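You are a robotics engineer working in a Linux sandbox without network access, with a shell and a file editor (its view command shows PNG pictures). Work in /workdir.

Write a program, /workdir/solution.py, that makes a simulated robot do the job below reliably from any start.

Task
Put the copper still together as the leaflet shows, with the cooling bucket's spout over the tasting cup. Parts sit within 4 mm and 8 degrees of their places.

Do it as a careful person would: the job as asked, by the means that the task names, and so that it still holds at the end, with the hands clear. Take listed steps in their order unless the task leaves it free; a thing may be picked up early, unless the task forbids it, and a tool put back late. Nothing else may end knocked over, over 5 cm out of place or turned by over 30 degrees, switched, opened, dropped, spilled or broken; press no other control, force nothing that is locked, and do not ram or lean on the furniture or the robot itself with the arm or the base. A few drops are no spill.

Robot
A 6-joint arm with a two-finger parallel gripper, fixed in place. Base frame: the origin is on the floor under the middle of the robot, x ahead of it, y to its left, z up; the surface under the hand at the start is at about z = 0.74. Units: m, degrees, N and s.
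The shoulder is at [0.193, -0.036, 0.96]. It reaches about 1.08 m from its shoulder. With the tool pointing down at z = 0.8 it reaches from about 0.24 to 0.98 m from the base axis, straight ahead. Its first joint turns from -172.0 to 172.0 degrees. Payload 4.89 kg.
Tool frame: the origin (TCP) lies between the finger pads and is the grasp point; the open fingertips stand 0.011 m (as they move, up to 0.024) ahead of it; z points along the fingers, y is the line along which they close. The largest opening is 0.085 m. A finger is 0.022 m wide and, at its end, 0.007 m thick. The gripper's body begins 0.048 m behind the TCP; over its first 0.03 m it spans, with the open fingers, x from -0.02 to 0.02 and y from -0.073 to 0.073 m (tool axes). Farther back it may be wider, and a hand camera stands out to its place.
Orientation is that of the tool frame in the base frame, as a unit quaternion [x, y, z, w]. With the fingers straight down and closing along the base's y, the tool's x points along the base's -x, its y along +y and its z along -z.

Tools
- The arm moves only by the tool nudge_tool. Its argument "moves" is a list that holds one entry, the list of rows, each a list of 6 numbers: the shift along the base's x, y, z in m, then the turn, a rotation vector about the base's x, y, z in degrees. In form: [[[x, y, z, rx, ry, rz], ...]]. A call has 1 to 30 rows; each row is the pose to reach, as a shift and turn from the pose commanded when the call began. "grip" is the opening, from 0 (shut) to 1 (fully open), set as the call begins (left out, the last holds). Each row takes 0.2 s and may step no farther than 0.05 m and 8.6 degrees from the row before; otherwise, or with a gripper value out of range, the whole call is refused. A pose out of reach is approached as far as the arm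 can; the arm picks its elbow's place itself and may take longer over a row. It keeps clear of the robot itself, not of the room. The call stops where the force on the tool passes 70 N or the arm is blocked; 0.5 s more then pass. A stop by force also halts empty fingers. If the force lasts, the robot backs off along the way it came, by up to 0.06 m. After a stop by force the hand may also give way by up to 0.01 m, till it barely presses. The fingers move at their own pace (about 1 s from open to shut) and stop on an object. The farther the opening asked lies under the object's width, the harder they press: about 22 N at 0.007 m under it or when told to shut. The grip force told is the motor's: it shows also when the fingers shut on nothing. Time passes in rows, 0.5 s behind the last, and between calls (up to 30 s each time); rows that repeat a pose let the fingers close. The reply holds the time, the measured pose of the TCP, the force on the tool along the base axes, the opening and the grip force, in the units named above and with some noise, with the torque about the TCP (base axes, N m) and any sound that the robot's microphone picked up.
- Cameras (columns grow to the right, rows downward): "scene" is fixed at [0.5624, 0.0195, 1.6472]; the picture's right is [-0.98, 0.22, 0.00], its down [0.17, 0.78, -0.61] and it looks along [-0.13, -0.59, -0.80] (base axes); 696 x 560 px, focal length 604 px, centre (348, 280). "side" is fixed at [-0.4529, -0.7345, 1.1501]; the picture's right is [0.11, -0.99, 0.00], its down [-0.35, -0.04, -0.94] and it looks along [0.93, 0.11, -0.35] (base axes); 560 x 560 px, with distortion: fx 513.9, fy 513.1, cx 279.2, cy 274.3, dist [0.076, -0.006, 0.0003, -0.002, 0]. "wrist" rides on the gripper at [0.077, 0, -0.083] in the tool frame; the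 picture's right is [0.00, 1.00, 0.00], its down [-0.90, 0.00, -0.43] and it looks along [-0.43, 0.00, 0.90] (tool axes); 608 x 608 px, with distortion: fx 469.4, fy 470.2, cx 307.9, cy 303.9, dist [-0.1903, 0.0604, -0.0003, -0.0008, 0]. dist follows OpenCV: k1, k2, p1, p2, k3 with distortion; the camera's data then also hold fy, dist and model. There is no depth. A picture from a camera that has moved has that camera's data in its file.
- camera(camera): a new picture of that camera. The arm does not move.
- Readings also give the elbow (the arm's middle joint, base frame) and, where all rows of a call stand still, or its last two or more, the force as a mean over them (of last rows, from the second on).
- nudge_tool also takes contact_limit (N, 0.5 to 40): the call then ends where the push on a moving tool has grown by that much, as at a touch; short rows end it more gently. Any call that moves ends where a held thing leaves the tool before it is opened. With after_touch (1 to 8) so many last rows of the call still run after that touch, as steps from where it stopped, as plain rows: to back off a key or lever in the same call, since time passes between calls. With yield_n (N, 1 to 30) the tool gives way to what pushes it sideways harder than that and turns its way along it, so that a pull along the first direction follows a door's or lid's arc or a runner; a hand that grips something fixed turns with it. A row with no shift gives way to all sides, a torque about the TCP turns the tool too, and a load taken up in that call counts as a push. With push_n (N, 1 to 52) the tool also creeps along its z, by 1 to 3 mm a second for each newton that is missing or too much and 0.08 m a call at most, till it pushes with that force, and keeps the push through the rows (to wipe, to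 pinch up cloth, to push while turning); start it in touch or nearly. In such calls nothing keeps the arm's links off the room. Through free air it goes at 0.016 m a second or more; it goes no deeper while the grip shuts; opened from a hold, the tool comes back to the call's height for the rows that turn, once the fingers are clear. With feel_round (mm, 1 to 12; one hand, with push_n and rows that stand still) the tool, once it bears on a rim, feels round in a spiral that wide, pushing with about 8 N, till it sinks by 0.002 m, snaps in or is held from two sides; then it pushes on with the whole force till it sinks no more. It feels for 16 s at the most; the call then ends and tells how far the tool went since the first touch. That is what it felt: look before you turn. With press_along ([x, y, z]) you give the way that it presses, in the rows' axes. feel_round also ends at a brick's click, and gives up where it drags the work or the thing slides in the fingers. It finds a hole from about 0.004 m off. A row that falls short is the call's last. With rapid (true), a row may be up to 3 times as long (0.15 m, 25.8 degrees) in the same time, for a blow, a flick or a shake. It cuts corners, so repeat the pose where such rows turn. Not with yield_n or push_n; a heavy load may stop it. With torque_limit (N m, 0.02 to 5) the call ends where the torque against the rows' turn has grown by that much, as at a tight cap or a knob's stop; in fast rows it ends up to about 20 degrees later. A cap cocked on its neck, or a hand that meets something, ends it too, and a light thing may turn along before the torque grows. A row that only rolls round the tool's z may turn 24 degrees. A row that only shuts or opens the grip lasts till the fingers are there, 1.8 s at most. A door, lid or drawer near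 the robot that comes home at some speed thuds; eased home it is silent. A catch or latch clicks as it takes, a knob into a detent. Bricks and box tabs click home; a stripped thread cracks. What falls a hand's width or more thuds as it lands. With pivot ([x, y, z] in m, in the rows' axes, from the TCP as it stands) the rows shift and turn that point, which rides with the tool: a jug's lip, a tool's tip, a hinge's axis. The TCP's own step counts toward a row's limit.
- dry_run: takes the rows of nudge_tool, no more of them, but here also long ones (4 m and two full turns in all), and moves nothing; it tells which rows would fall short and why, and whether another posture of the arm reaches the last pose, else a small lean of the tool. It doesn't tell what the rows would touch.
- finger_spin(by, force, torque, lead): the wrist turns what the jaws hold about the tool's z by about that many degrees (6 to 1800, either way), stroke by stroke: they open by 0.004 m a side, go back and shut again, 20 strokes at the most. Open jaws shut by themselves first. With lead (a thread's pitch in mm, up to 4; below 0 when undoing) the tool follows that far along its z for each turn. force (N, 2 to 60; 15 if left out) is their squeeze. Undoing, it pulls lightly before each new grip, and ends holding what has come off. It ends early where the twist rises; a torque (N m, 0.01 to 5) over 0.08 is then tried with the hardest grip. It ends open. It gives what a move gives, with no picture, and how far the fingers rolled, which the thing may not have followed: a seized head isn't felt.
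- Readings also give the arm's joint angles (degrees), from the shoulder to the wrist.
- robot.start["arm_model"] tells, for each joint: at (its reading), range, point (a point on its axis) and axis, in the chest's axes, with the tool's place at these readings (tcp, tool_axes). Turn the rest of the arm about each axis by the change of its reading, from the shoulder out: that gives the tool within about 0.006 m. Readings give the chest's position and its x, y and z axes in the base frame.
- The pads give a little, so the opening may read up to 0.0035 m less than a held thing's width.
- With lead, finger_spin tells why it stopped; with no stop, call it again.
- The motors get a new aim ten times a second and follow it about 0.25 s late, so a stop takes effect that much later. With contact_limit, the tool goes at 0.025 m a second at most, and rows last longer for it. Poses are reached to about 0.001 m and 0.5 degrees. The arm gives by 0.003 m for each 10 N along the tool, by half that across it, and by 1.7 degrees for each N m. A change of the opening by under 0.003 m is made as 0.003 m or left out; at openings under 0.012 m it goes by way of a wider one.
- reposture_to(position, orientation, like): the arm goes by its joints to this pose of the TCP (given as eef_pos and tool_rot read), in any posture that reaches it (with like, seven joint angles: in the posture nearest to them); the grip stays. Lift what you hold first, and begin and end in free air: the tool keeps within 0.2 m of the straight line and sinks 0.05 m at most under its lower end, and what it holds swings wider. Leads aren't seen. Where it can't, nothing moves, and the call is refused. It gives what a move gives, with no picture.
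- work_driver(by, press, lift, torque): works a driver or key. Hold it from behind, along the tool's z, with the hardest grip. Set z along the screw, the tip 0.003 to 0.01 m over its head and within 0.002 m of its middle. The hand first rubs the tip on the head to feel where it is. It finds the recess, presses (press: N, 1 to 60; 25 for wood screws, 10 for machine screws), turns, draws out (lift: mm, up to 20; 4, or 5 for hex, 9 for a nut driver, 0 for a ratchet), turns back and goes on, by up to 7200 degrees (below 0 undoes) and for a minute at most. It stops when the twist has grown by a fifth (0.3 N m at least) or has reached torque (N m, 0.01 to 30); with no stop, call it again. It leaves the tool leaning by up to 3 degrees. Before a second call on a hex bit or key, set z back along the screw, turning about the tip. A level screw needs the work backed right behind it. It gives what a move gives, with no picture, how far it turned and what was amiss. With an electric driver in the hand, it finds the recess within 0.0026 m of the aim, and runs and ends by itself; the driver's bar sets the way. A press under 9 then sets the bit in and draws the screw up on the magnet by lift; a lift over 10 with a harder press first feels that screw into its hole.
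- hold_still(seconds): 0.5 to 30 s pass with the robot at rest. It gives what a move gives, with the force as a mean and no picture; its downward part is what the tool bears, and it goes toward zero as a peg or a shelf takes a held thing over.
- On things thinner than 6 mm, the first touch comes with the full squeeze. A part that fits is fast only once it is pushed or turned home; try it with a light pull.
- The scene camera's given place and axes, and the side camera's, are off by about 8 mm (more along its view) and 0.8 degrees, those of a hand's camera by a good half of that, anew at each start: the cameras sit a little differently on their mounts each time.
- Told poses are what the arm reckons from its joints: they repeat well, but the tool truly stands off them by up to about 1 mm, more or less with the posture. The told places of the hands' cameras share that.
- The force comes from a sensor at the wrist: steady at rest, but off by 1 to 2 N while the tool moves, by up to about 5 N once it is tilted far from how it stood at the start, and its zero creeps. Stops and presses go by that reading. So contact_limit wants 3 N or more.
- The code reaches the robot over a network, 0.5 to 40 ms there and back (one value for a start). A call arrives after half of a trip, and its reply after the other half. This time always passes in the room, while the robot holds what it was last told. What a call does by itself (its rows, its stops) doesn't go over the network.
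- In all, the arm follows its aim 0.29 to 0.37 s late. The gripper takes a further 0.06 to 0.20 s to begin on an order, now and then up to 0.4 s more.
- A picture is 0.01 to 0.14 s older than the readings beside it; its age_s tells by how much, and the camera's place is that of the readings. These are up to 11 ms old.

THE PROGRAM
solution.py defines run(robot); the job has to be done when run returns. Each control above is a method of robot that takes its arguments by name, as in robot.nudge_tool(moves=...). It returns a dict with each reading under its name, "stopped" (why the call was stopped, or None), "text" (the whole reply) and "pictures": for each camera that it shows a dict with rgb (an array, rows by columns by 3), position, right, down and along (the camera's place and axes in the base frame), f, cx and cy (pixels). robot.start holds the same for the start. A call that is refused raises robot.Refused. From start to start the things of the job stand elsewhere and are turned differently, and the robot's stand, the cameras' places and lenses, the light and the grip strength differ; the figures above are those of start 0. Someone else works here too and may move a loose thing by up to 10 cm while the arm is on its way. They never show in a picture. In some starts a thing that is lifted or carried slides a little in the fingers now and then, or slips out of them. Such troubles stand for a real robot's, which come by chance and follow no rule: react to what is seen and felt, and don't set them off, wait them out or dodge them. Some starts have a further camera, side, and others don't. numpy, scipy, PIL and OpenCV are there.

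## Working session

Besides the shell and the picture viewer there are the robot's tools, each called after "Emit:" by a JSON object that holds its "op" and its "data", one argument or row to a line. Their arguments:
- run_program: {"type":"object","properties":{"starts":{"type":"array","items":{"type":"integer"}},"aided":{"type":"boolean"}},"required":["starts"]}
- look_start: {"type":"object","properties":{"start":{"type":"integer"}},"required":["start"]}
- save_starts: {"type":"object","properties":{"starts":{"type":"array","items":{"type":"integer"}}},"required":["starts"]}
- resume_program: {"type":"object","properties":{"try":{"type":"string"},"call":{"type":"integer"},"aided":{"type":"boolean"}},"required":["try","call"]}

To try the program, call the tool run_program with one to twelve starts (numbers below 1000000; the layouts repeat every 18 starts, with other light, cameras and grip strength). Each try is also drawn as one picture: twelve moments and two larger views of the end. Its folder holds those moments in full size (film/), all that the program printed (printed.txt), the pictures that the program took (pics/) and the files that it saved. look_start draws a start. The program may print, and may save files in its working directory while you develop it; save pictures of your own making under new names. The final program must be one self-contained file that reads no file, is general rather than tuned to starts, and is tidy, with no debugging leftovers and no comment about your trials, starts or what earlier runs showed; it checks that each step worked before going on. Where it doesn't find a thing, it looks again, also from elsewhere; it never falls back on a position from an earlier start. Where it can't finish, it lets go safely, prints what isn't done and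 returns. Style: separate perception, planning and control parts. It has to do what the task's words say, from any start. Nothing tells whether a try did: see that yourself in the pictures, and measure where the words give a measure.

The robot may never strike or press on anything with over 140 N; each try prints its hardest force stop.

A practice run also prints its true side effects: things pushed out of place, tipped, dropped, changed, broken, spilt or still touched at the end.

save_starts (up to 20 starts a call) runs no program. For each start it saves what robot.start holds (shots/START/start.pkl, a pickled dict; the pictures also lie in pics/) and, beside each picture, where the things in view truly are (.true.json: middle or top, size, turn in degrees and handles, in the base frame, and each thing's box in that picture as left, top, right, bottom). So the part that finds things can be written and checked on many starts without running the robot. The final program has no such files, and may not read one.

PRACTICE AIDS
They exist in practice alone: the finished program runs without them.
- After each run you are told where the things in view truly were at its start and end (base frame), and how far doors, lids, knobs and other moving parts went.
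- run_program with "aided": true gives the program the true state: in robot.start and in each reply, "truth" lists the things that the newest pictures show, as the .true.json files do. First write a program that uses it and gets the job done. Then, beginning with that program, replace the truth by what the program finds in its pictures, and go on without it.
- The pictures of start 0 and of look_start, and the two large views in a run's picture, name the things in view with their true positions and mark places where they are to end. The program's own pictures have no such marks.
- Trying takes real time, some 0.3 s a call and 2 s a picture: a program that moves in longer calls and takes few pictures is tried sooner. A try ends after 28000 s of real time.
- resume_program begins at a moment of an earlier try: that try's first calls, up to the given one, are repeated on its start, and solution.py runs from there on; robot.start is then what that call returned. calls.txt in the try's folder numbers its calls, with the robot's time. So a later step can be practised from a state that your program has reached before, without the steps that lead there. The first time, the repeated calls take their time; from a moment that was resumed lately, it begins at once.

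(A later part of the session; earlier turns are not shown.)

```bash
cd /workdir && cat dev/t7.py; sed -n 1,60p dev/t6.py; cat dev/inject.py; cat src/f_kin.py
```

```text
# statistical fallen-part planner test: t7.py SEED N [parts]
exec(open('/workdir/dev/t6.py').read().split("if __name__")[0])
def fallen(j,p,rng,tb):
    w=j.world;S=j.space(p);a=w.poses[p][:2,3];b=w.seat(p)[:2,3];R=rests(p)[1:]
    if p is BOILER: R=R[:1]
    wts=np.array([0.25 if tilt_of(r)>170 and p is not THERMOMETER else 1 for r in R]);rest=R[rng.choice(len(R),p=wts/wts.sum())]
    flat=cKDTree(S.tree.data[S.tree.data[:,2]<TABLE+0.03][:,:2]);pts=p.shape.cloud[::4]
    def ok(pl): return S.tree.query(apply(pl,pts))[0].min()>1*MM and depth_inside(tb.outline,pl[:3,3])>0.02 and flat.query(apply(pl,p.shape.middle)[:2])[0]>0.008
    while True:
        pl=pose((*(a+(b-a)*rng.uniform()**2+rng.normal(0,0.04,2)),TABLE),rng.uniform(0,360))@rest
        if ok(pl): break
    ax=pl[:3,2];d=unit(np.cross(ax,UP))*rng.choice([-1,1]) if abs(ax[2])<0.9 else direction(rng.uniform(0,360));touch=''
    for _ in range(int(rng.uniform(0,0.15)/0.002)):
        if not ok(shifted(pl,0.002*d)): touch='T';break
        pl=shifted(pl,0.002*d)
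    return pl,touch
def case(seed,p):
    rng=np.random.default_rng([seed,STEPS.index(p)]);k=18+int(rng.integers(18))
    if k not in LAY: LAY[k]=layout(k)
    start,Q,tb=LAY[k];j=mkjob(start,Q,tb);before(j,p);pl,touch=fallen(j,p,rng,tb);j.world.poses[p]=pl
    return j,k,touch
LAY={}
if __name__=='__main__':
  for seed in range(int(sys.argv[1]),int(sys.argv[1])+int(sys.argv[2])):
    for p in [PARTS[n] for n in sys.argv[3:]] or STEPS:
        j,k,touch=case(seed,p)
        print(seed,k,SHORT[p],touch,f'R{np.linalg.norm(j.world.poses[p][:2,3]-(0.06,0)):.2f}',chain(j,p),flush=True)
# offline planner chain: t6.py nominal K.. | drops K.. | rests K PART..
exec(open('/workdir/dev/lib.py').read())
class FakeJob: pass
def mkjob(start,poses,table):
    j=FakeJob();j.world=World();j.world.poses=dict(poses);j.world.table=table;j.planner=Planner(Kinematics(start),j.world)
    j.tool=tool_pose((0.45,-0.1,1.1),0);j.space=j.planner.space;return j
def chain(j,part,n=8):
    o='';w=j.world;P=j.planner
    for _ in range(n):
        t=time.time();o+=f' [{tilt_of(w.poses[part]):.0f}]'
        c=P.choose_hold(part)
        if c is None: return o+' STUCK'+f' {time.time()-t:.0f}s'
        p,hold,wd=c
        if p is not part: o+=f' ({SHORT[p]})'
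        if all(abs(wd-h.width*MM)>1e-6 for h in p.handles): o+=' rescue'
        a=w.poses[p]@hold;r1=j.space().route(j.tool,backed(a,0.13),OPEN);rise=rise_from(p,w.poses[p]);pl=w.forget(p)
        L=Load(p,hold,wd,tilt_of(pl));S=j.space();out=S.way_out(a,wd,L.points(),rise);j.tool=shifted(a,out);g=None
        if p is part: g=P.choose_seat(L,j.tool);rise=hover_over(p)
        fin=g is not None
        if not fin:
            g=P.choose_rest(L,j.tool);rise=HOVER
            if g is None: w.poses[p]=pl;return o+' NOGOAL'
        b=g@hold;r2=S.route(j.tool,shifted(b,rise*UP),wd,L.points())
        o+=f" w{wd/MM:.0f} {180-tilt_of(a):.0f}>{180-tilt_of(b):.0f} r{S.room(a,wd+PLAY)/MM:.0f}/{S.room(b,wd+PLAY)/MM:.0f}{'' if r1 else ' R1!'}{'' if r2 else ' R2!'}{' aside' if len(r1 or [])>4 or len(r2 or [])>4 else ''}{' side' if abs(out[0])+abs(out[1])>0 else ''} {time.time()-t:.0f}s"
        w.poses[p]=g;j.tool=backed(b,0.1)
        if fin: w.seated.add(p);return o+' OK'
    return o+' LOOP'
def layout(k):
    start,shots,T=load(k);mt,Q=pickle.load(open(f'/workdir/data/fit{k}.pkl','rb'));cam=Camera();tb=TableMap()
    V=[mkview(s[1],cam,0.085) for s in shots if s[0]=='survey'];cam.error=inverse(TOLD_MOUNT)@mt
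    for v in V: tb.add(v)
    return start,{PARTS[n]:p for n,p in Q.items()},tb
def before(j,p):
    for q in STEPS[:STEPS.index(p)]: j.world.poses[q]=j.world.seat(q);j.world.seated.add(q)
if __name__=='__main__':
  mode=sys.argv[1]
  if mode=='nominal':
    for k in map(int,sys.argv[2:]):
        j=mkjob(*layout(k));print(k,' |'.join(SHORT[p][:3]+chain(j,p).replace(' [0]','').replace(' OK','') for p in STEPS),flush=True)
  if mode=='drops':
    for k in map(int,sys.argv[2:]):
        start,Q,tb=layout(k+18);r=Run(f'012_start{k}')
        for name,n0,n1,last,known,t in pickle.load(open(r.d+'/drops.pkl','rb')):
            p=BYNAME[name];nx=[x for x in r.states if x[1]>=n1 and name in x[3]]
            if t['centre'][2]<0.7 or tilt_of(nx[0][3][name])<5 or p is BURNER: continue
            j=mkjob(start,Q,tb);before(j,p);j.world.poses[p]=nx[0][3][name];print(k,SHORT[p],chain(j,p),flush=True)
  if mode=='rests':
    rng=np.random.default_rng(int(sys.argv[2]));start,Q,tb=layout(int(sys.argv[2]))
    for p in [PARTS[n] for n in sys.argv[3:]] or STEPS:
        for rest in rests(p)[1:]:
            j=mkjob(start,Q,tb);before(j,p);S=j.space(p)
            while True:
                pl=pose((*(Q[p][:2,3]+rng.normal(0,0.06,2)),TABLE),rng.uniform(0,360))@rest
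                if S.tree.query(apply(pl,p.shape.cloud[::5]))[0].min()>2*MM and depth_inside(tb.outline,pl[:3,3])>0.04 and cKDTree(S.tree.data[:,:2]).query(pl[:2,3])[0]>0.008: break
            j.world.poses[p]=pl;print(sys.argv[2],SHORT[p],f'R{np.linalg.norm(pl[:2,3]-(0.06,0)):.2f}',chain(j,p),flush=True)

# ---- DEV ONLY: let parts fall on purpose, to practise the recovery ----
_RNG = np.random.default_rng()
_DROP = {p for p in _CANDIDATES if _RNG.uniform() < _SHARE}
_take = Job.take
def _take2(self, part, hold, width):
    _take(self, part, hold, width)
    if part not in _DROP: return
    _DROP.discard(part)
    arm = self.arm; goal = self.planner.choose_seat(self.load, arm.tool)
    if goal is not None and _RNG.uniform() < 0.7:
        r = self.route(shifted(goal, hover_over(part) * UP) @ self.load.hold)
        arm.travel([r[0], r[1], r[1] + _RNG.uniform() ** 2 * (r[2] - r[1])])
    _log('INJECT', part.name, _p(self.load.place(arm.tool)))
    print('inject', part.name, np.round(self.load.place(arm.tool)[:3, 3], 3))
    side = direction(_RNG.uniform(0, 360)) * 0.012
    arm.run([shifted(arm.tool, side * k) for k in (0.3, 1, 2, 3, 3)], grip=min(1, (width + 0.008) / OPEN))
    arm.grip(width - 15 * MM)
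    raise Mishap('injected')
Job.take = _take2
# ======================================================================================
# Planning
# ======================================================================================

def tool_pose(position, yaw, pitch=0.0):
    """A tool pose with the fingers down, or pitched from there toward the heading yaw.

    The hand camera stands on the side opposite to that heading.
    """
    return pose(position, yaw, 180 - pitch)


def backed(tool, distance):
    return shifted(tool, -distance * tool[:3, 2])


class Kinematics:
    """The arm's geometry, read from its model.

    A posture is (swing, reach, height, pitch, splay, roll): the first joint's angle, the place of
    the wrist in the arm's plane, and the three angles of the tool against that plane (radians).
    Postures at which the arm has failed to arrive are barred from then on.
    """

    MAST = np.array([-0.093, -0.171])

    def __init__(self, start):
        model = start["arm_model"]
        points, axes = np.array(model["point"]), np.array(model["axis"])
        chest = np.array(start["chest position"])
        side = unit(axes[1])
        self.centre = points[0] + chest
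        self.offset = (points[5] - points[0]) @ side
        self.upper, self.fore = (np.linalg.norm(np.cross(b - a, side))
                                 for a, b in ((points[1], points[3]), (points[3], points[4])))
        self.span = self.upper + self.fore - 0.01
        self.wrist = abs((points[6] - points[5]) @ axes[5])
        self.hand = (np.array(model["tcp"]) - points[5]) @ axes[6]
        self.roll_limit = np.radians(model["range"][6][1] - 5)
        self.barred = []

    def posture(self, tool):
        """The posture for a tool pose, or one for each of an array of them."""
        forward = tool[..., :3, 2]
        x, y, z = np.moveaxis(tool[..., :3, 3] - self.hand * forward - self.centre, -1, 0)
        swing = np.arctan2(y, x) - np.arcsin(self.offset / np.maximum(np.hypot(x, y), 0.2))
        cos, sin = np.cos(swing), np.sin(swing)
        out = cos[..., None] * tool[..., 0, :3] + sin[..., None] * tool[..., 1, :3]
        side = cos[..., None] * tool[..., 1, :3] - sin[..., None] * tool[..., 0, :3]
        pitch = np.arctan2(out[..., 2], -forward[..., 2])
        return np.array([swing, x * cos + y * sin - self.wrist * np.cos(pitch),
                         z - self.wrist * np.sin(pitch), pitch,
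                         np.arcsin(np.clip(side[..., 2], -1, 1)),
                         np.arctan2(side[..., 0], side[..., 1])])

    def elbow(self, reach, height):
        """The elbow's place in the arm's plane."""
        span = np.hypot(reach, height)
        rise = np.arctan2(height, reach) + np.arccos(
            np.clip((span ** 2 + self.upper ** 2 - self.fore ** 2) / (2 * span * self.upper), -1, 1))
        return self.upper * np.cos(rise), self.upper * np.sin(rise)

    def off_mast(self, swing, reach, height):
        """How far the upper arm and the forearm keep from the mast on the robot's stand."""
        x, y = self.MAST - self.centre[:2]
        out, side = x * np.cos(swing) + y * np.sin(swing), y * np.cos(swing) - x * np.sin(swing)
        elbow, _ = self.elbow(reach, height)
        upper, fore = (out - np.clip(out, np.minimum(elbow, end), np.maximum(elbow, end))
                       for end in (0.0, reach))
        return np.minimum(np.hypot(upper, side - self.offset), np.hypot(fore, side)) - 0.1

    def strain(self, tool):
        """A cost for tool poses that is infinite where the arm doesn't reach them with ease."""
        swing, reach, height, pitch, splay, roll = posture = self.posture(tool)
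        span = np.hypot(reach, height)
        easy = ((reach > 0.14) & (0.26 < span) & (span < self.span) & (np.abs(swing) < 2.1)
                & (-0.95 < pitch) & (pitch < 1.62) & (-0.85 < splay) & (splay < 1.15)
                & (np.abs(roll) < self.roll_limit) & (self.off_mast(swing, reach, height) > 0.01)
                & (np.linalg.norm(tool[..., :2, 3] - self.centre[:2], axis=-1) > 0.24))
        for barred in self.barred:
            easy &= np.abs((posture.T - barred) * (2, 8, 8, 1, 1, 0.5)).T.max(axis=0) > 0.2
        return np.where(easy, np.exp((span - self.span) / 0.015) + splay ** 2 + 0.04 * roll ** 2,
                        np.inf)

    def raised(self, posture, level):
        """The posture with the TCP at least at a level, drawn in if it wouldn't reach there."""
        result = posture.copy()
        result[2] += max(level - self.tool(posture)[2, 3], 0.0)
        result[1] = min(result[1], np.sqrt(max(self.span ** 2 - result[2] ** 2, 0.02)))
        return result

    @staticmethod
    def effort(begin, end):
        """The length of the way between two postures, with turns counted as lengths too."""
        swing, reach, height, pitch, splay, roll = np.abs(end - begin)
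        shift = np.linalg.norm([swing * (max(begin[1], end[1]) + 0.2), reach, height])
        return max(shift + 0.25 * np.hypot(pitch, splay),
                   0.3 * (abs((end - begin)[0] - (end - begin)[5]) + np.hypot(pitch, splay)))

    def tool(self, posture):
        swing, reach, height, pitch, splay, roll = posture
        hub = (reach + self.wrist * np.cos(pitch), self.offset, height + self.wrist * np.sin(pitch))
        turn = pose(hub, 0, 180 - np.degrees(pitch), -np.degrees(splay))
        return (pose(self.centre, np.degrees(swing)) @ turn
                @ pose((0, 0, self.hand), np.degrees(roll)))

    def links(self, posture):
        """Centres of balls, 5.5 cm in radius, that cover the arm from the elbow to the hand."""
        swing, reach, height, pitch, splay, _ = posture
        elbow = np.insert(self.elbow(reach, height), 1, 0.0)
        wrist, side = np.array([reach, 0, height]), np.array([0, self.offset, 0])
        across = np.array([np.cos(pitch), 0, np.sin(pitch)])
        hub = wrist + side + self.wrist * across
        forward = np.array([np.sin(pitch) * np.cos(splay), np.sin(splay),
                            -np.cos(pitch) * np.cos(splay)])
        balls = np.vstack([np.linspace(elbow, wrist, 8), np.linspace(elbow, elbow + 1.2 * side, 4),
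                           np.linspace(wrist - 0.1 * side, wrist + side, 4),
                           np.linspace(wrist + side - 0.015 * across, hub, 3),
                           np.linspace(hub - 0.015 * forward, hub + 0.07 * forward, 3)])
        return apply(pose(self.centre, np.degrees(swing)), balls)
```

```bash
cd /workdir && ls && wc -l src/*.py && cat dev/mk.sh
```

```text
data
dev
pics
runs
shots
solution.py
src
start0
   113 src/a_head.py
   186 src/b_shape.py
   226 src/c_kit.py
   262 src/d_view.py
   259 src/e_find.py
   242 src/e_world.py
   122 src/f_kin.py
   423 src/g_plan.py
    83 src/h_arm.py
   398 src/i_job.py
  2314 total
#!/bin/sh
# mk.sh [clean | inject "PARTS" SHARE]
cd /workdir
if [ "$1" = clean ]; then cat src/*.py > solution.py; else cat src/*.py dev/debug.py > solution.py; fi
if [ "$1" = inject ]; then printf "\n_CANDIDATES, _SHARE = ($2), $3\n" >> solution.py; cat dev/inject.py >> solution.py; fi
python3 -c "import ast;ast.parse(open('solution.py').read())" && wc -l solution.py
```

```bash
cd /workdir && cat src/a_head.py src/b_shape.py src/c_kit.py
```

```text
"""Assemble the copper still as its leaflet shows.

The file has five parts: geometry, the shapes of the kit, perception, planning and control.
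Shapes are written in millimetres; everything else is in metres, degrees and newtons.
"""
from dataclasses import dataclass, field
from functools import cached_property, lru_cache
from itertools import islice, product

import cv2
import numpy as np
from scipy import ndimage
from scipy.spatial import ConvexHull, cKDTree
from scipy.spatial.transform import Rotation

MM = 0.001
UP = np.array([0.0, 0.0, 1.0])


# ======================================================================================
# Geometry
# ======================================================================================

def pose(position=(0, 0, 0), yaw=0.0, pitch=0.0, roll=0.0):
    """A 4x4 pose: turned about x, then y, then z, then shifted."""
    matrix = np.eye(4)
    matrix[:3, :3] = Rotation.from_euler("xyz", [roll, pitch, yaw], degrees=True).as_matrix()
    matrix[:3, 3] = position
    return matrix


def inverse(matrix):
    result = np.eye(4)
    result[:3, :3] = matrix[:3, :3].T
    result[:3, 3] = -matrix[:3, :3].T @ matrix[:3, 3]
    return result


def apply(matrix, points):
    return np.asarray(points, float) @ matrix[:3, :3].T + matrix[:3, 3]


def shifted(matrix, shift):
    result = matrix.copy()
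    result[:3, 3] += shift
    return result


def twisted(matrix, twist, pivot):
    """The pose after a shift twist[:3] and a turn twist[3:] (radians) about a pivot."""
    turn = Rotation.from_rotvec(twist[3:]).as_matrix()
    result = np.eye(4)
    result[:3, :3] = turn @ matrix[:3, :3]
    result[:3, 3] = turn @ (matrix[:3, 3] - pivot) + pivot + twist[:3]
    return result


def unit(vectors):
    vectors = np.asarray(vectors, float)
    return vectors / np.maximum(np.linalg.norm(vectors, axis=-1, keepdims=True), 1e-12)


def wrap(angle, period=360.0):
    return (angle + period / 2) % period - period / 2


def heading(vector):
    return float(np.degrees(np.arctan2(vector[1], vector[0])))


def direction(angle):
    return np.array([np.cos(np.radians(angle)), np.sin(np.radians(angle)), 0.0])


def yaw_of(matrix):
    return heading(matrix[:3, 0])


def angle_between(first, second):
    return float(np.degrees(np.arccos(np.clip(unit(first) @ unit(second), -1, 1))))


def tilt_of(matrix):
    return angle_between(matrix[:3, 2], UP)


def turn_between(first, second):
    """The shortest rotation vector (radians) that takes one direction to another."""
    return unit(np.cross(first, second)) * np.radians(angle_between(first, second))


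def rotation_between(first, second):
    """The rotation vector (radians) that takes one pose's axes to another's."""
    return Rotation.from_matrix(second[:3, :3] @ first[:3, :3].T).as_rotvec()


def apart(first, second):
    """How far two poses are from each other, with a turn counted as a length too."""
    return max(np.linalg.norm(second[:3, 3] - first[:3, 3]),
               0.3 * np.linalg.norm(rotation_between(first, second)))


def blend(first, second, share):
    """A pose on the straight way from one pose to another."""
    twist = np.r_[second[:3, 3] - first[:3, 3], rotation_between(first, second)]
    return twisted(first, share * twist, first[:3, 3])


def perpendiculars(axis):
    first = unit(np.cross([0.0, 1.0, 0.0] if abs(axis[1]) < 0.9 else [1.0, 0.0, 0.0], axis))
    return first, np.cross(axis, first)


WOOD, COPPER, BRASS, IRON, SLATE, WHITE, BLUE, WALNUT = MATERIALS = range(8)


class Shape:
    """A rigid body made of cone-shaped bands and boxes.

    It tells which of its edges face an eye and where rays hit it.
    """

    SPACING = 2.0 * MM

    def __init__(self):
        self._bands, self._boxes, self._edges, self._flanks, self._skin = [], [], [], [], []

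    def lathe(self, material, profile, at=(0, 0, 0), axis=UP, rims=True):
        """Add a body of revolution.

        The profile lists (radius, height) with the solid on its left; a third entry changes the
        material from that point on.
        """
        origin, axis = np.array(at, float) * MM, unit(axis)
        first, second = perpendiculars(axis)
        points = np.array([point[:2] for point in profile], float) * MM
        steps = np.diff(points, axis=0)
        normals = unit(np.c_[steps[:, 1], -steps[:, 0]])
        materials = []
        for point in profile[:-1]:
            material = point[2] if len(point) > 2 else material
            materials.append(material)

        def spokes(radius, spacing):
            count = max(12, int(2 * np.pi * radius / spacing))
            angles = np.arange(count)[:, None] * 2 * np.pi / count
            return np.cos(angles) * first + np.sin(angles) * second

        for start, step, normal, stuff in zip(points, steps, normals, materials):
            self._bands.append([*origin, *axis, *start, *step, *normal, stuff])
            count = max(1, round(np.linalg.norm(step) / self.SPACING))
            for index, share in enumerate((np.arange(count) + 0.5) / count):
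                radius, height = start + share * step
                if abs(normal[0]) > 0.05:
                    self._flanks.append([*(origin + height * axis), *axis, radius, *normal])
                if index % 2 == 0:
                    for out in spokes(radius, 2 * self.SPACING):
                        self._skin.append([*(origin + height * axis + radius * out),
                                           *(normal[0] * out + normal[1] * axis), stuff])
        closed = np.allclose(points[0], points[-1])
        for index in range(0 if closed else 1, len(steps) if rims else 0):
            (radius, height), before, after = points[index], normals[index - 1], normals[index]
            sharp = before @ after < 0.8 or materials[index - 1] != materials[index]
            for out in spokes(radius, self.SPACING):
                self._edges.append([*(origin + height * axis + radius * out), *np.cross(axis, out),
                                    *(before[0] * out + before[1] * axis),
                                    *(after[0] * out + after[1] * axis), sharp])
        return self

    def tube(self, material, path, radius):
        for start, end in zip(np.array(path, float)[:-1], np.array(path, float)[1:]):
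            length = np.linalg.norm(end - start)
            self.lathe(material, [(0, 0), (radius, 0), (radius, length), (0, length)],
                       start, end - start, rims=False)
        return self

    def ball(self, material, at, radius, axis):
        angles = np.radians(range(0, 181, 30))
        return self.lathe(material, 1.02 * radius * np.c_[np.sin(angles), -np.cos(angles)], at, axis,
                          rims=False)

    def box(self, material, low, high, lean=0.0):
        """Add a box, leaning back about the x axis by the given angle."""
        low, high = np.array(low, float) * MM, np.array(high, float) * MM
        axes = pose(roll=-lean)[:3, :3].T
        middle, half = (low + high) / 2 @ axes, (high - low) / 2
        self._boxes.append([*middle, *half, *axes.ravel(), material])

        def spread(k, spacing):
            count = int(np.clip(2 * half[k] / spacing, 1, 90))
            return ((np.arange(count) + 0.5) / count * 2 - 1) * half[k]

        for i, j, k in ((0, 1, 2), (1, 2, 0), (2, 0, 1)):
            for a in (-1, 1):
                face = middle + a * half[i] * axes[i]
                for b in (-1, 1):
                    for along in spread(k, 1.5 * self.SPACING):
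                        self._edges.append([*(face + b * half[j] * axes[j] + along * axes[k]),
                                            *axes[k], *(a * axes[i]), *(b * axes[j]), True])
                for u in spread(j, 4 * self.SPACING):
                    for v in spread(k, 4 * self.SPACING):
                        self._skin.append([*(face + u * axes[j] + v * axes[k]), *(a * axes[i]),
                                           material])
        return self

    def done(self):
        self.bands = np.array(self._bands, float).reshape(-1, 13)
        self.boxes = np.array(self._boxes, float).reshape(-1, 16)
        self.edges = np.array(self._edges, float).reshape(-1, 13)
        self.flanks = np.array(self._flanks, float).reshape(-1, 9)
        self.skin = np.array(self._skin, float).reshape(-1, 7)
        self.cloud = np.vstack([self.skin[:, :3], self.edges[:, :3]])
        self.middle = (self.cloud.min(axis=0) + self.cloud.max(axis=0)) / 2
        self.reach = np.linalg.norm(self.cloud - self.middle, axis=1).max() + 2 * MM
        return self

    def outline(self, eye):
        """Points, tangents and outward normals of the creases and contours that face the eye."""
        edges, flanks = self.edges, self.flanks
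        to_eye = unit(eye - edges[:, :3])
        before = np.sum(to_eye * edges[:, 6:9], axis=1)
        after = np.sum(to_eye * edges[:, 9:12], axis=1)
        crease = (edges[:, 12] > 0) & (before > 0) & (after > 0)
        edges = edges[crease | (before * after < 0)]
        points, tangents = [edges[:, :3]], [edges[:, 3:6]]
        normals = [unit(edges[:, 6:9] + edges[:, 9:12])]

        centre, axis = flanks[:, :3], flanks[:, 3:6]
        radius, outward, upward = flanks[:, 6:7], flanks[:, 7:8], flanks[:, 8:9]
        height = np.sum((eye - centre) * axis, axis=1, keepdims=True)
        level = eye - centre - height * axis
        cosine = (radius - upward * height / outward) / (
            np.linalg.norm(level, axis=1, keepdims=True) + 1e-9)
        real = np.abs(cosine[:, 0]) < 1
        sine = np.sqrt(np.maximum(1 - cosine ** 2, 0))
        for side in (-1, 1):
            out = cosine * unit(level) + side * sine * np.cross(axis, unit(level))
            points.append((centre + radius * out)[real])
            tangents.append((outward * axis - upward * out)[real])
            normals.append((outward * out + upward * axis)[real])
        return np.vstack(points), np.vstack(tangents), np.vstack(normals)

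    def cast(self, eye, rays):
        """For unit rays from the eye: the distance to the first hit and the material there."""
        depth, stuff = np.full(len(rays), np.inf), np.full(len(rays), -1)
        to_middle = self.middle - eye
        near = np.flatnonzero(to_middle @ to_middle - (rays @ to_middle) ** 2 < self.reach ** 2)
        if not len(near):
            return depth, stuff
        hits = np.hstack([self._hit_bands(eye, rays[near]), self._hit_boxes(eye, rays[near])])
        depth[near] = hits.min(axis=1)
        stuff[near] = np.r_[self.bands[:, -1], self.boxes[:, -1]][hits.argmin(axis=1)]
        stuff[np.isinf(depth)] = -1
        return depth, stuff

    def _hit_bands(self, eye, rays):
        offset, axis = eye - self.bands[:, :3], self.bands[:, 3:6]
        radius, height, d_radius, d_height, outward, upward = self.bands[:, 6:12].T
        eye_height, climb = np.sum(offset * axis, axis=1), rays @ axis.T
        a, b = 1 - climb ** 2, rays @ offset.T - eye_height * climb
        c = np.sum(offset ** 2, axis=1) - eye_height ** 2
        k = outward * radius + upward * (height - eye_height)
        qa = outward ** 2 * a - (upward * climb) ** 2
        qb = outward ** 2 * b + upward * climb * k
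        root = np.sqrt(np.maximum(qb ** 2 - qa * (outward ** 2 * c - k ** 2), 0))
        best = np.full(a.shape, np.inf)
        for sign in (-1, 1):
            t = (sign * root - qb) / np.where(np.abs(qa) < 1e-12, 1e-12, qa)
            across = np.sqrt(np.maximum((a * t + 2 * b) * t + c, 0)) - radius
            along = eye_height + t * climb - height
            share = (across * d_radius + along * d_height) / (d_radius ** 2 + d_height ** 2)
            hit = ((t > 0) & (t < best) & (share >= 0) & (share <= 1)
                   & (np.abs(outward * across + upward * along) < 1e-6))
            best[hit] = t[hit]
        return best

    def _in_boxes(self, vectors):
        """Vectors, one for each box, in the axes of their boxes."""
        return np.einsum("bij,...bj->...bi", self.boxes[:, 6:15].reshape(-1, 3, 3), vectors)

    def _hit_boxes(self, eye, rays):
        rays = self._in_boxes(np.repeat(rays[:, None], len(self.boxes), axis=1))
        rays = np.where(np.abs(rays) < 1e-9, 1e-9, rays)
        middle = self._in_boxes(self.boxes[:, :3] - eye) / rays
        half = self.boxes[:, 3:6] / np.abs(rays)
        enter, leave = (middle - half).max(axis=2), (middle + half).min(axis=2)
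        return np.where((enter < leave) & (enter > 0), enter, np.inf)


def cast(bodies, eye, rays):
    """The first hits of rays on bodies, which are (shape, pose) pairs: distances and materials."""
    depth, stuff = np.full(len(rays), np.inf), np.full(len(rays), -1)
    for shape, place in bodies:
        hit, material = shape.cast(apply(inverse(place), eye), rays @ place[:3, :3])
        stuff = np.where(hit < depth, material, stuff)
        depth = np.minimum(depth, hit)
    return depth, stuff


# ======================================================================================
# The kit, the things around it and the hand
# ======================================================================================

TABLE = 0.74

FIRE, TRAY, SAUCER = np.array([-65, 12, 0]), np.array([80, 12, 0]), np.array([80, -46, 0])
LEG_ANGLES, LEG_CIRCLE, PIPE_SPAN = (90, 210, 330), 50.5, 145


def collar(outer, inner, foot, top, chamfer=0.0):
    mouth = [(inner + chamfer, top), (inner, top - chamfer)] if chamfer else [(inner, top)]
    return [(outer, foot), (outer, top), *mouth, (inner, foot), (outer, foot)]


def base_shape():
    shape = Shape().box(SLATE, (-133.5, -78.7, 0), (133.5, 79.3, 20))
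    shape.lathe(BRASS, collar(25.4, 22.5, 20, 26.1, 2.0), FIRE)
    shape.lathe(BRASS, collar(20.0, 17.3, 20, 26.1, 2.0), SAUCER)
    for angle in LEG_ANGLES:
        shape.lathe(BRASS, collar(8.2, 5.1, 20, 29, 2.6), FIRE + LEG_CIRCLE * direction(angle))
        foot = TRAY + 27 * direction(angle)
        shape.tube(IRON, [foot + 20 * UP, foot + 90 * UP], 3.35)
    tray = [(0, 90), (33.45, 90), (33.45, 100), (32.8, 100), (30.2, 97.2), (30.2, 93), (0, 93)]
    return shape.lathe(IRON, tray, TRAY).done()


def burner_shape():
    return Shape().lathe(BRASS, [(0, 0), (19.8, 0), (21.2, 1.6), (21.2, 28.4), (9, 28.4),
                                 (7.5, 26.8), (7.5, 14), (0, 14)]).done()


def cup_shape():
    return Shape().lathe(WHITE, [(0, 0), (14.5, 0), (15.5, 1.8), (18.6, 39.4, BLUE), (19.2, 39.85),
                                 (19.2, 40.75), (18.3, 41.3), (17.4, 40.75), (17.1, 39.8, WHITE),
                                 (14, 3), (0, 3)]).done()


def wick_shape():
    return Shape().lathe(BRASS, [(0, 0), (5, 0), (6.1, 1.2), (6.1, 10.3), (11, 10.3), (11, 20.2),
                                 (3.2, 22.6, WHITE), (3.2, 28), (2.2, 29), (0, 29)]).done()


def trivet_shape():
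    shape = Shape().lathe(IRON, collar(46.8, 44, 54, 70))
    for angle in LEG_ANGLES:
        shape.lathe(IRON, [(0, 0), (2.3, 0), (3.85, 3), (3.85, 65), (0, 65)],
                    LEG_CIRCLE * direction(angle))
    return shape.done()


def boiler_shape():
    return Shape().lathe(COPPER, [
        (0, 0), (41.2, 0), (42.6, 1.5), (42.6, 8), (52.3, 8), (55.3, 20), (57.2, 31),
        (57.2, 38.3, BRASS), (57.2, 39.7, COPPER), (55.2, 47), (50, 58), (42.6, 67.6), (35, 74.6),
        (24.3, 80.5), (24.3, 100.3), (22.6, 100.3), (21.8, 97), (21.8, 60), (0, 60)]).done()


def dome_shape():
    return Shape().lathe(COPPER, [
        (0, 0), (18.6, 0), (19.9, 1.5), (19.9, 14), (25.1, 14), (25.1, 17), (23.3, 17),
        (25.7, 21.7), (28.6, 31.7), (27.2, 40.7), (22.3, 48.7), (15.2, 55), (10.2, 62.2, BRASS),
        (10.2, 76), (9.6, 76), (7.1, 73.4), (7.1, 62, COPPER), (0, 62)]).done()


def bucket_shape():
    shape = Shape().lathe(COPPER, [
        (0, 0), (27.2, 0), (29, 1.4), (29, 28.8, BRASS), (29, 29.8, COPPER), (29, 65.4, BRASS),
        (29, 66.3, COPPER), (29, 85), (26.9, 85), (26.2, 82), (26.2, 3), (0, 3)])
    spout = [(0, -28, 17.2), (0, -54.5, 15.7), (0, -57.5, 12.7), (0, -57.5, 6)]
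    return shape.tube(BRASS, spout, 2.85).done()


def coil_shape():
    shape = Shape().lathe(COPPER, [(0, 0), (20, 0), (20, 64), (0, 64)], rims=False)
    shape.lathe(BRASS, [(20.8, 67.5), (24.9, 67.5), (24.9, 74), (28.4, 74), (28.4, 77.2),
                        (20.8, 77.2), (20.8, 67.5)])
    shape.lathe(BRASS, [(0, 77), (10.25, 77), (10.25, 105.3), (9.95, 105.3), (6.8, 103.2),
                        (6.8, 91), (0, 91)])
    shape.box(BRASS, (-20.7, -2.8, 74), (20.7, 2.8, 77.2))
    return shape.box(BRASS, (-2.8, -20.7, 74), (2.8, 20.7, 77.2)).done()


def pipe_shape():
    shape = Shape().lathe(BRASS, [(0, 35), (5.7, 35), (5.7, 51), (8.65, 51), (8.65, 77.4),
                                  (5.8, 77.4), (3.7, 75.3), (3.7, 59), (0, 59)])
    path = [(8, 0, 63.2), (51, 0, 74.4), (58, 0, 74.4), (130, 0, 62), (137.5, 0, 58.4),
            (142.5, 0, 53), (PIPE_SPAN, 0, 45), (PIPE_SPAN, 0, 0)]
    for bend in path[3:7]:
        shape.ball(COPPER, bend, 5.7, (0, 1, 0))
    return shape.tube(COPPER, path, 5.7).done()


def thermometer_shape():
    return Shape().lathe(WHITE, [(0, 0), (1.5, 0), (2.9, 3), (2.9, 18), (15.9, 18), (15.9, 29),
                                 (14.9, 30.3), (0, 30.3)]).done()


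def stand_shape():
    shape = Shape().box(WALNUT, (-19.4, -26.9, 0), (254.6, 26.9, 11.8))
    for x, outer, inner, top in ((0, 11.75, 7, 59), (PIPE_SPAN, 11.75, 7, 24), (190, 8.7, 4, 30),
                                 (235, 12.4, 8, 23)):
        shape.lathe(WALNUT, collar(outer, inner, 11.8, top), (x, 0, 0))
    return shape.done()


def leaflet_shape():
    shape = Shape().box(WHITE, (-210, -1, 1), (210, 1, 306), lean=30)
    return shape.box(WHITE, (-210, 2, 0), (210, 191, 2)).done()


@dataclass(frozen=True)
class Handle:
    """A stretch of a part that the pads can pinch (mm), the directions to pinch it along and a cost."""

    start: tuple
    end: tuple
    width: float
    closings: tuple
    cost: float = 0.0


def rod(start, end, width, cost=0.0, period=360):
    """A round handle."""
    along = unit(np.subtract(end, start))
    closings = [Rotation.from_rotvec(angle * along, degrees=True).apply(perpendiculars(along)[0])
                for angle in range(0, period, 15)]
    return Handle(start, end, width, tuple(map(tuple, closings)), cost)


def waist(foot, top, width, cost=0.0, period=15):
    """A round handle on a part's own axis."""
    return rod((0, 0, foot), (0, 0, top), width, cost, period)


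def trivet_handles():
    for angle in (0, 30, 60):
        out = direction(angle)
        yield Handle(tuple(45.4 * out + 54 * UP), tuple(45.4 * out + 70 * UP), 4,
                     (tuple(out), tuple(-out)))
    yield rod((0, LEG_CIRCLE, 20), (0, LEG_CIRCLE, 46), 7.7, 4)


def pipe_handles():
    yield rod((60, 0, 74.1), (84, 0, 69.9), 11.4)
    yield rod((24, 0, 67.4), (48, 0, 73.6), 11.4, 3)
    yield rod((100, 0, 67.2), (124, 0, 63), 11.4, 3)
    yield rod((PIPE_SPAN, 0, 20), (PIPE_SPAN, 0, 44), 11.4, 4)


@dataclass(eq=False)
class Part:
    """A thing on the table.

    It is the same after a turn by its period (0 if it is round). A part of the still has its seat
    (mm) on a host, goes into it by the depth, and is held by one of its handles.
    """

    name: str
    shape: Shape
    period: int = 360
    host: "Part" = None
    seat: tuple = (0, 0, 0)
    depth: float = 0.0
    handles: tuple = ()


BASE = Part("still base", base_shape())
STAND = Part("pipe stand", stand_shape())
LEAFLET = Part("leaflet", leaflet_shape())
BURNER = Part("spirit burner", burner_shape(), 0, BASE, FIRE + 20 * UP, 6, (waist(2, 28, 42.4),))
CUP = Part("tasting cup", cup_shape(), 0, BASE, SAUCER + 20 * UP, 6,
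           (waist(24, 40, 38), waist(4, 24, 34, 2)))
WICK = Part("wick holder", wick_shape(), 0, BURNER, 17.7 * UP, 10, (waist(10.3, 20.2, 22),))
TRIVET = Part("trivet", trivet_shape(), 120, BASE, FIRE + 20 * UP, 9, tuple(trivet_handles()))
BOILER = Part("boiler", boiler_shape(), 0, TRIVET, 62 * UP, 8, (waist(81, 100, 48.6),))
DOME = Part("dome", dome_shape(), 0, BOILER, 86.2 * UP, 14,
            (waist(62.5, 76, 20.4), waist(27, 37, 57, 3)))
BUCKET = Part("cooling bucket", bucket_shape(), 360, BASE, TRAY + 93 * UP, 7,
              (waist(55, 85, 58, 0, 360), waist(20, 55, 58, 2, 360)))
COIL = Part("coil", coil_shape(), 90, BUCKET, 11 * UP, 74,
            (waist(79, 105, 20.5, 0, 90), waist(30, 60, 40, 4, 90)))
PIPE = Part("swan neck", pipe_shape(), 360, DOME, 26.8 * UP, 15, tuple(pipe_handles()))
THERMOMETER = Part("thermometer", thermometer_shape(), 0, PIPE, 59 * UP, 18,
                   (waist(18, 30, 31.8), waist(3, 17, 5.8, 3)))

STEPS = (BURNER, CUP, WICK, TRIVET, BOILER, DOME, BUCKET, COIL, PIPE, THERMOMETER)
LARGEST_FIRST = (BOILER, BUCKET, PIPE, TRIVET, COIL, DOME, BURNER, CUP, THERMOMETER, WICK)
COVERS = {BURNER: (WICK, BOILER), CUP: (BUCKET,), WICK: (BOILER,), TRIVET: (BOILER,),
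          BOILER: (DOME,), DOME: (PIPE,), BUCKET: (COIL,), COIL: (PIPE,), PIPE: (THERMOMETER,)}


def fingertip(gap):
    """How far the fingertips stand ahead of the TCP at an opening."""
    link = 57.15 * MM
    return 24 * MM - link + np.sqrt(link ** 2 - (gap / 2 - 5.5 * MM) ** 2)


@lru_cache(maxsize=None)
def hand_boxes(gap_mm):
    """The hand as boxes in the tool frame (mm): rows of low and high corners, the pads first."""
    half, tip = gap_mm / 2, fingertip(gap_mm * MM) / MM
    boxes = []
    for width, inner, outer, back, front in (
            (11, half, half + 7.5, tip - 38, tip),
            (8, half + 6, half + 14, tip - 40, tip - 8),
            (14, half + 2, half + 26, tip - 62, tip - 32),
            (19.5, half / 2 + 4, half + 22, -70, tip - 38),
            (14, 20, max(half + 32, 66), -100, tip - 52)):
        boxes += [(-width, inner, back, width, outer, front),
                  (-width, -outer, back, width, -inner, front)]
    boxes += [(-20, -40, -80, 20, 40, -48), (-38, -43, -150, 38, 43, -78),
              (64, -16, -116, 104, 16, -75), (30, -8, -135, 80, 8, -95),
              (-64, -22, -115, -36, 22, -58)]
    return np.array(boxes, float)


@lru_cache(maxsize=None)
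def hand_shape(gap_mm):
    """The hand, a little oversized, as far as it can hide things from its own camera."""
    shape = Shape()
    for box in hand_boxes(gap_mm)[:10]:
        shape.box(IRON, box[:3] - 1.2, box[3:] + 1.2)
    return shape.box(IRON, (-21, -41, -81), (21, 41, -53.5)).done()
```

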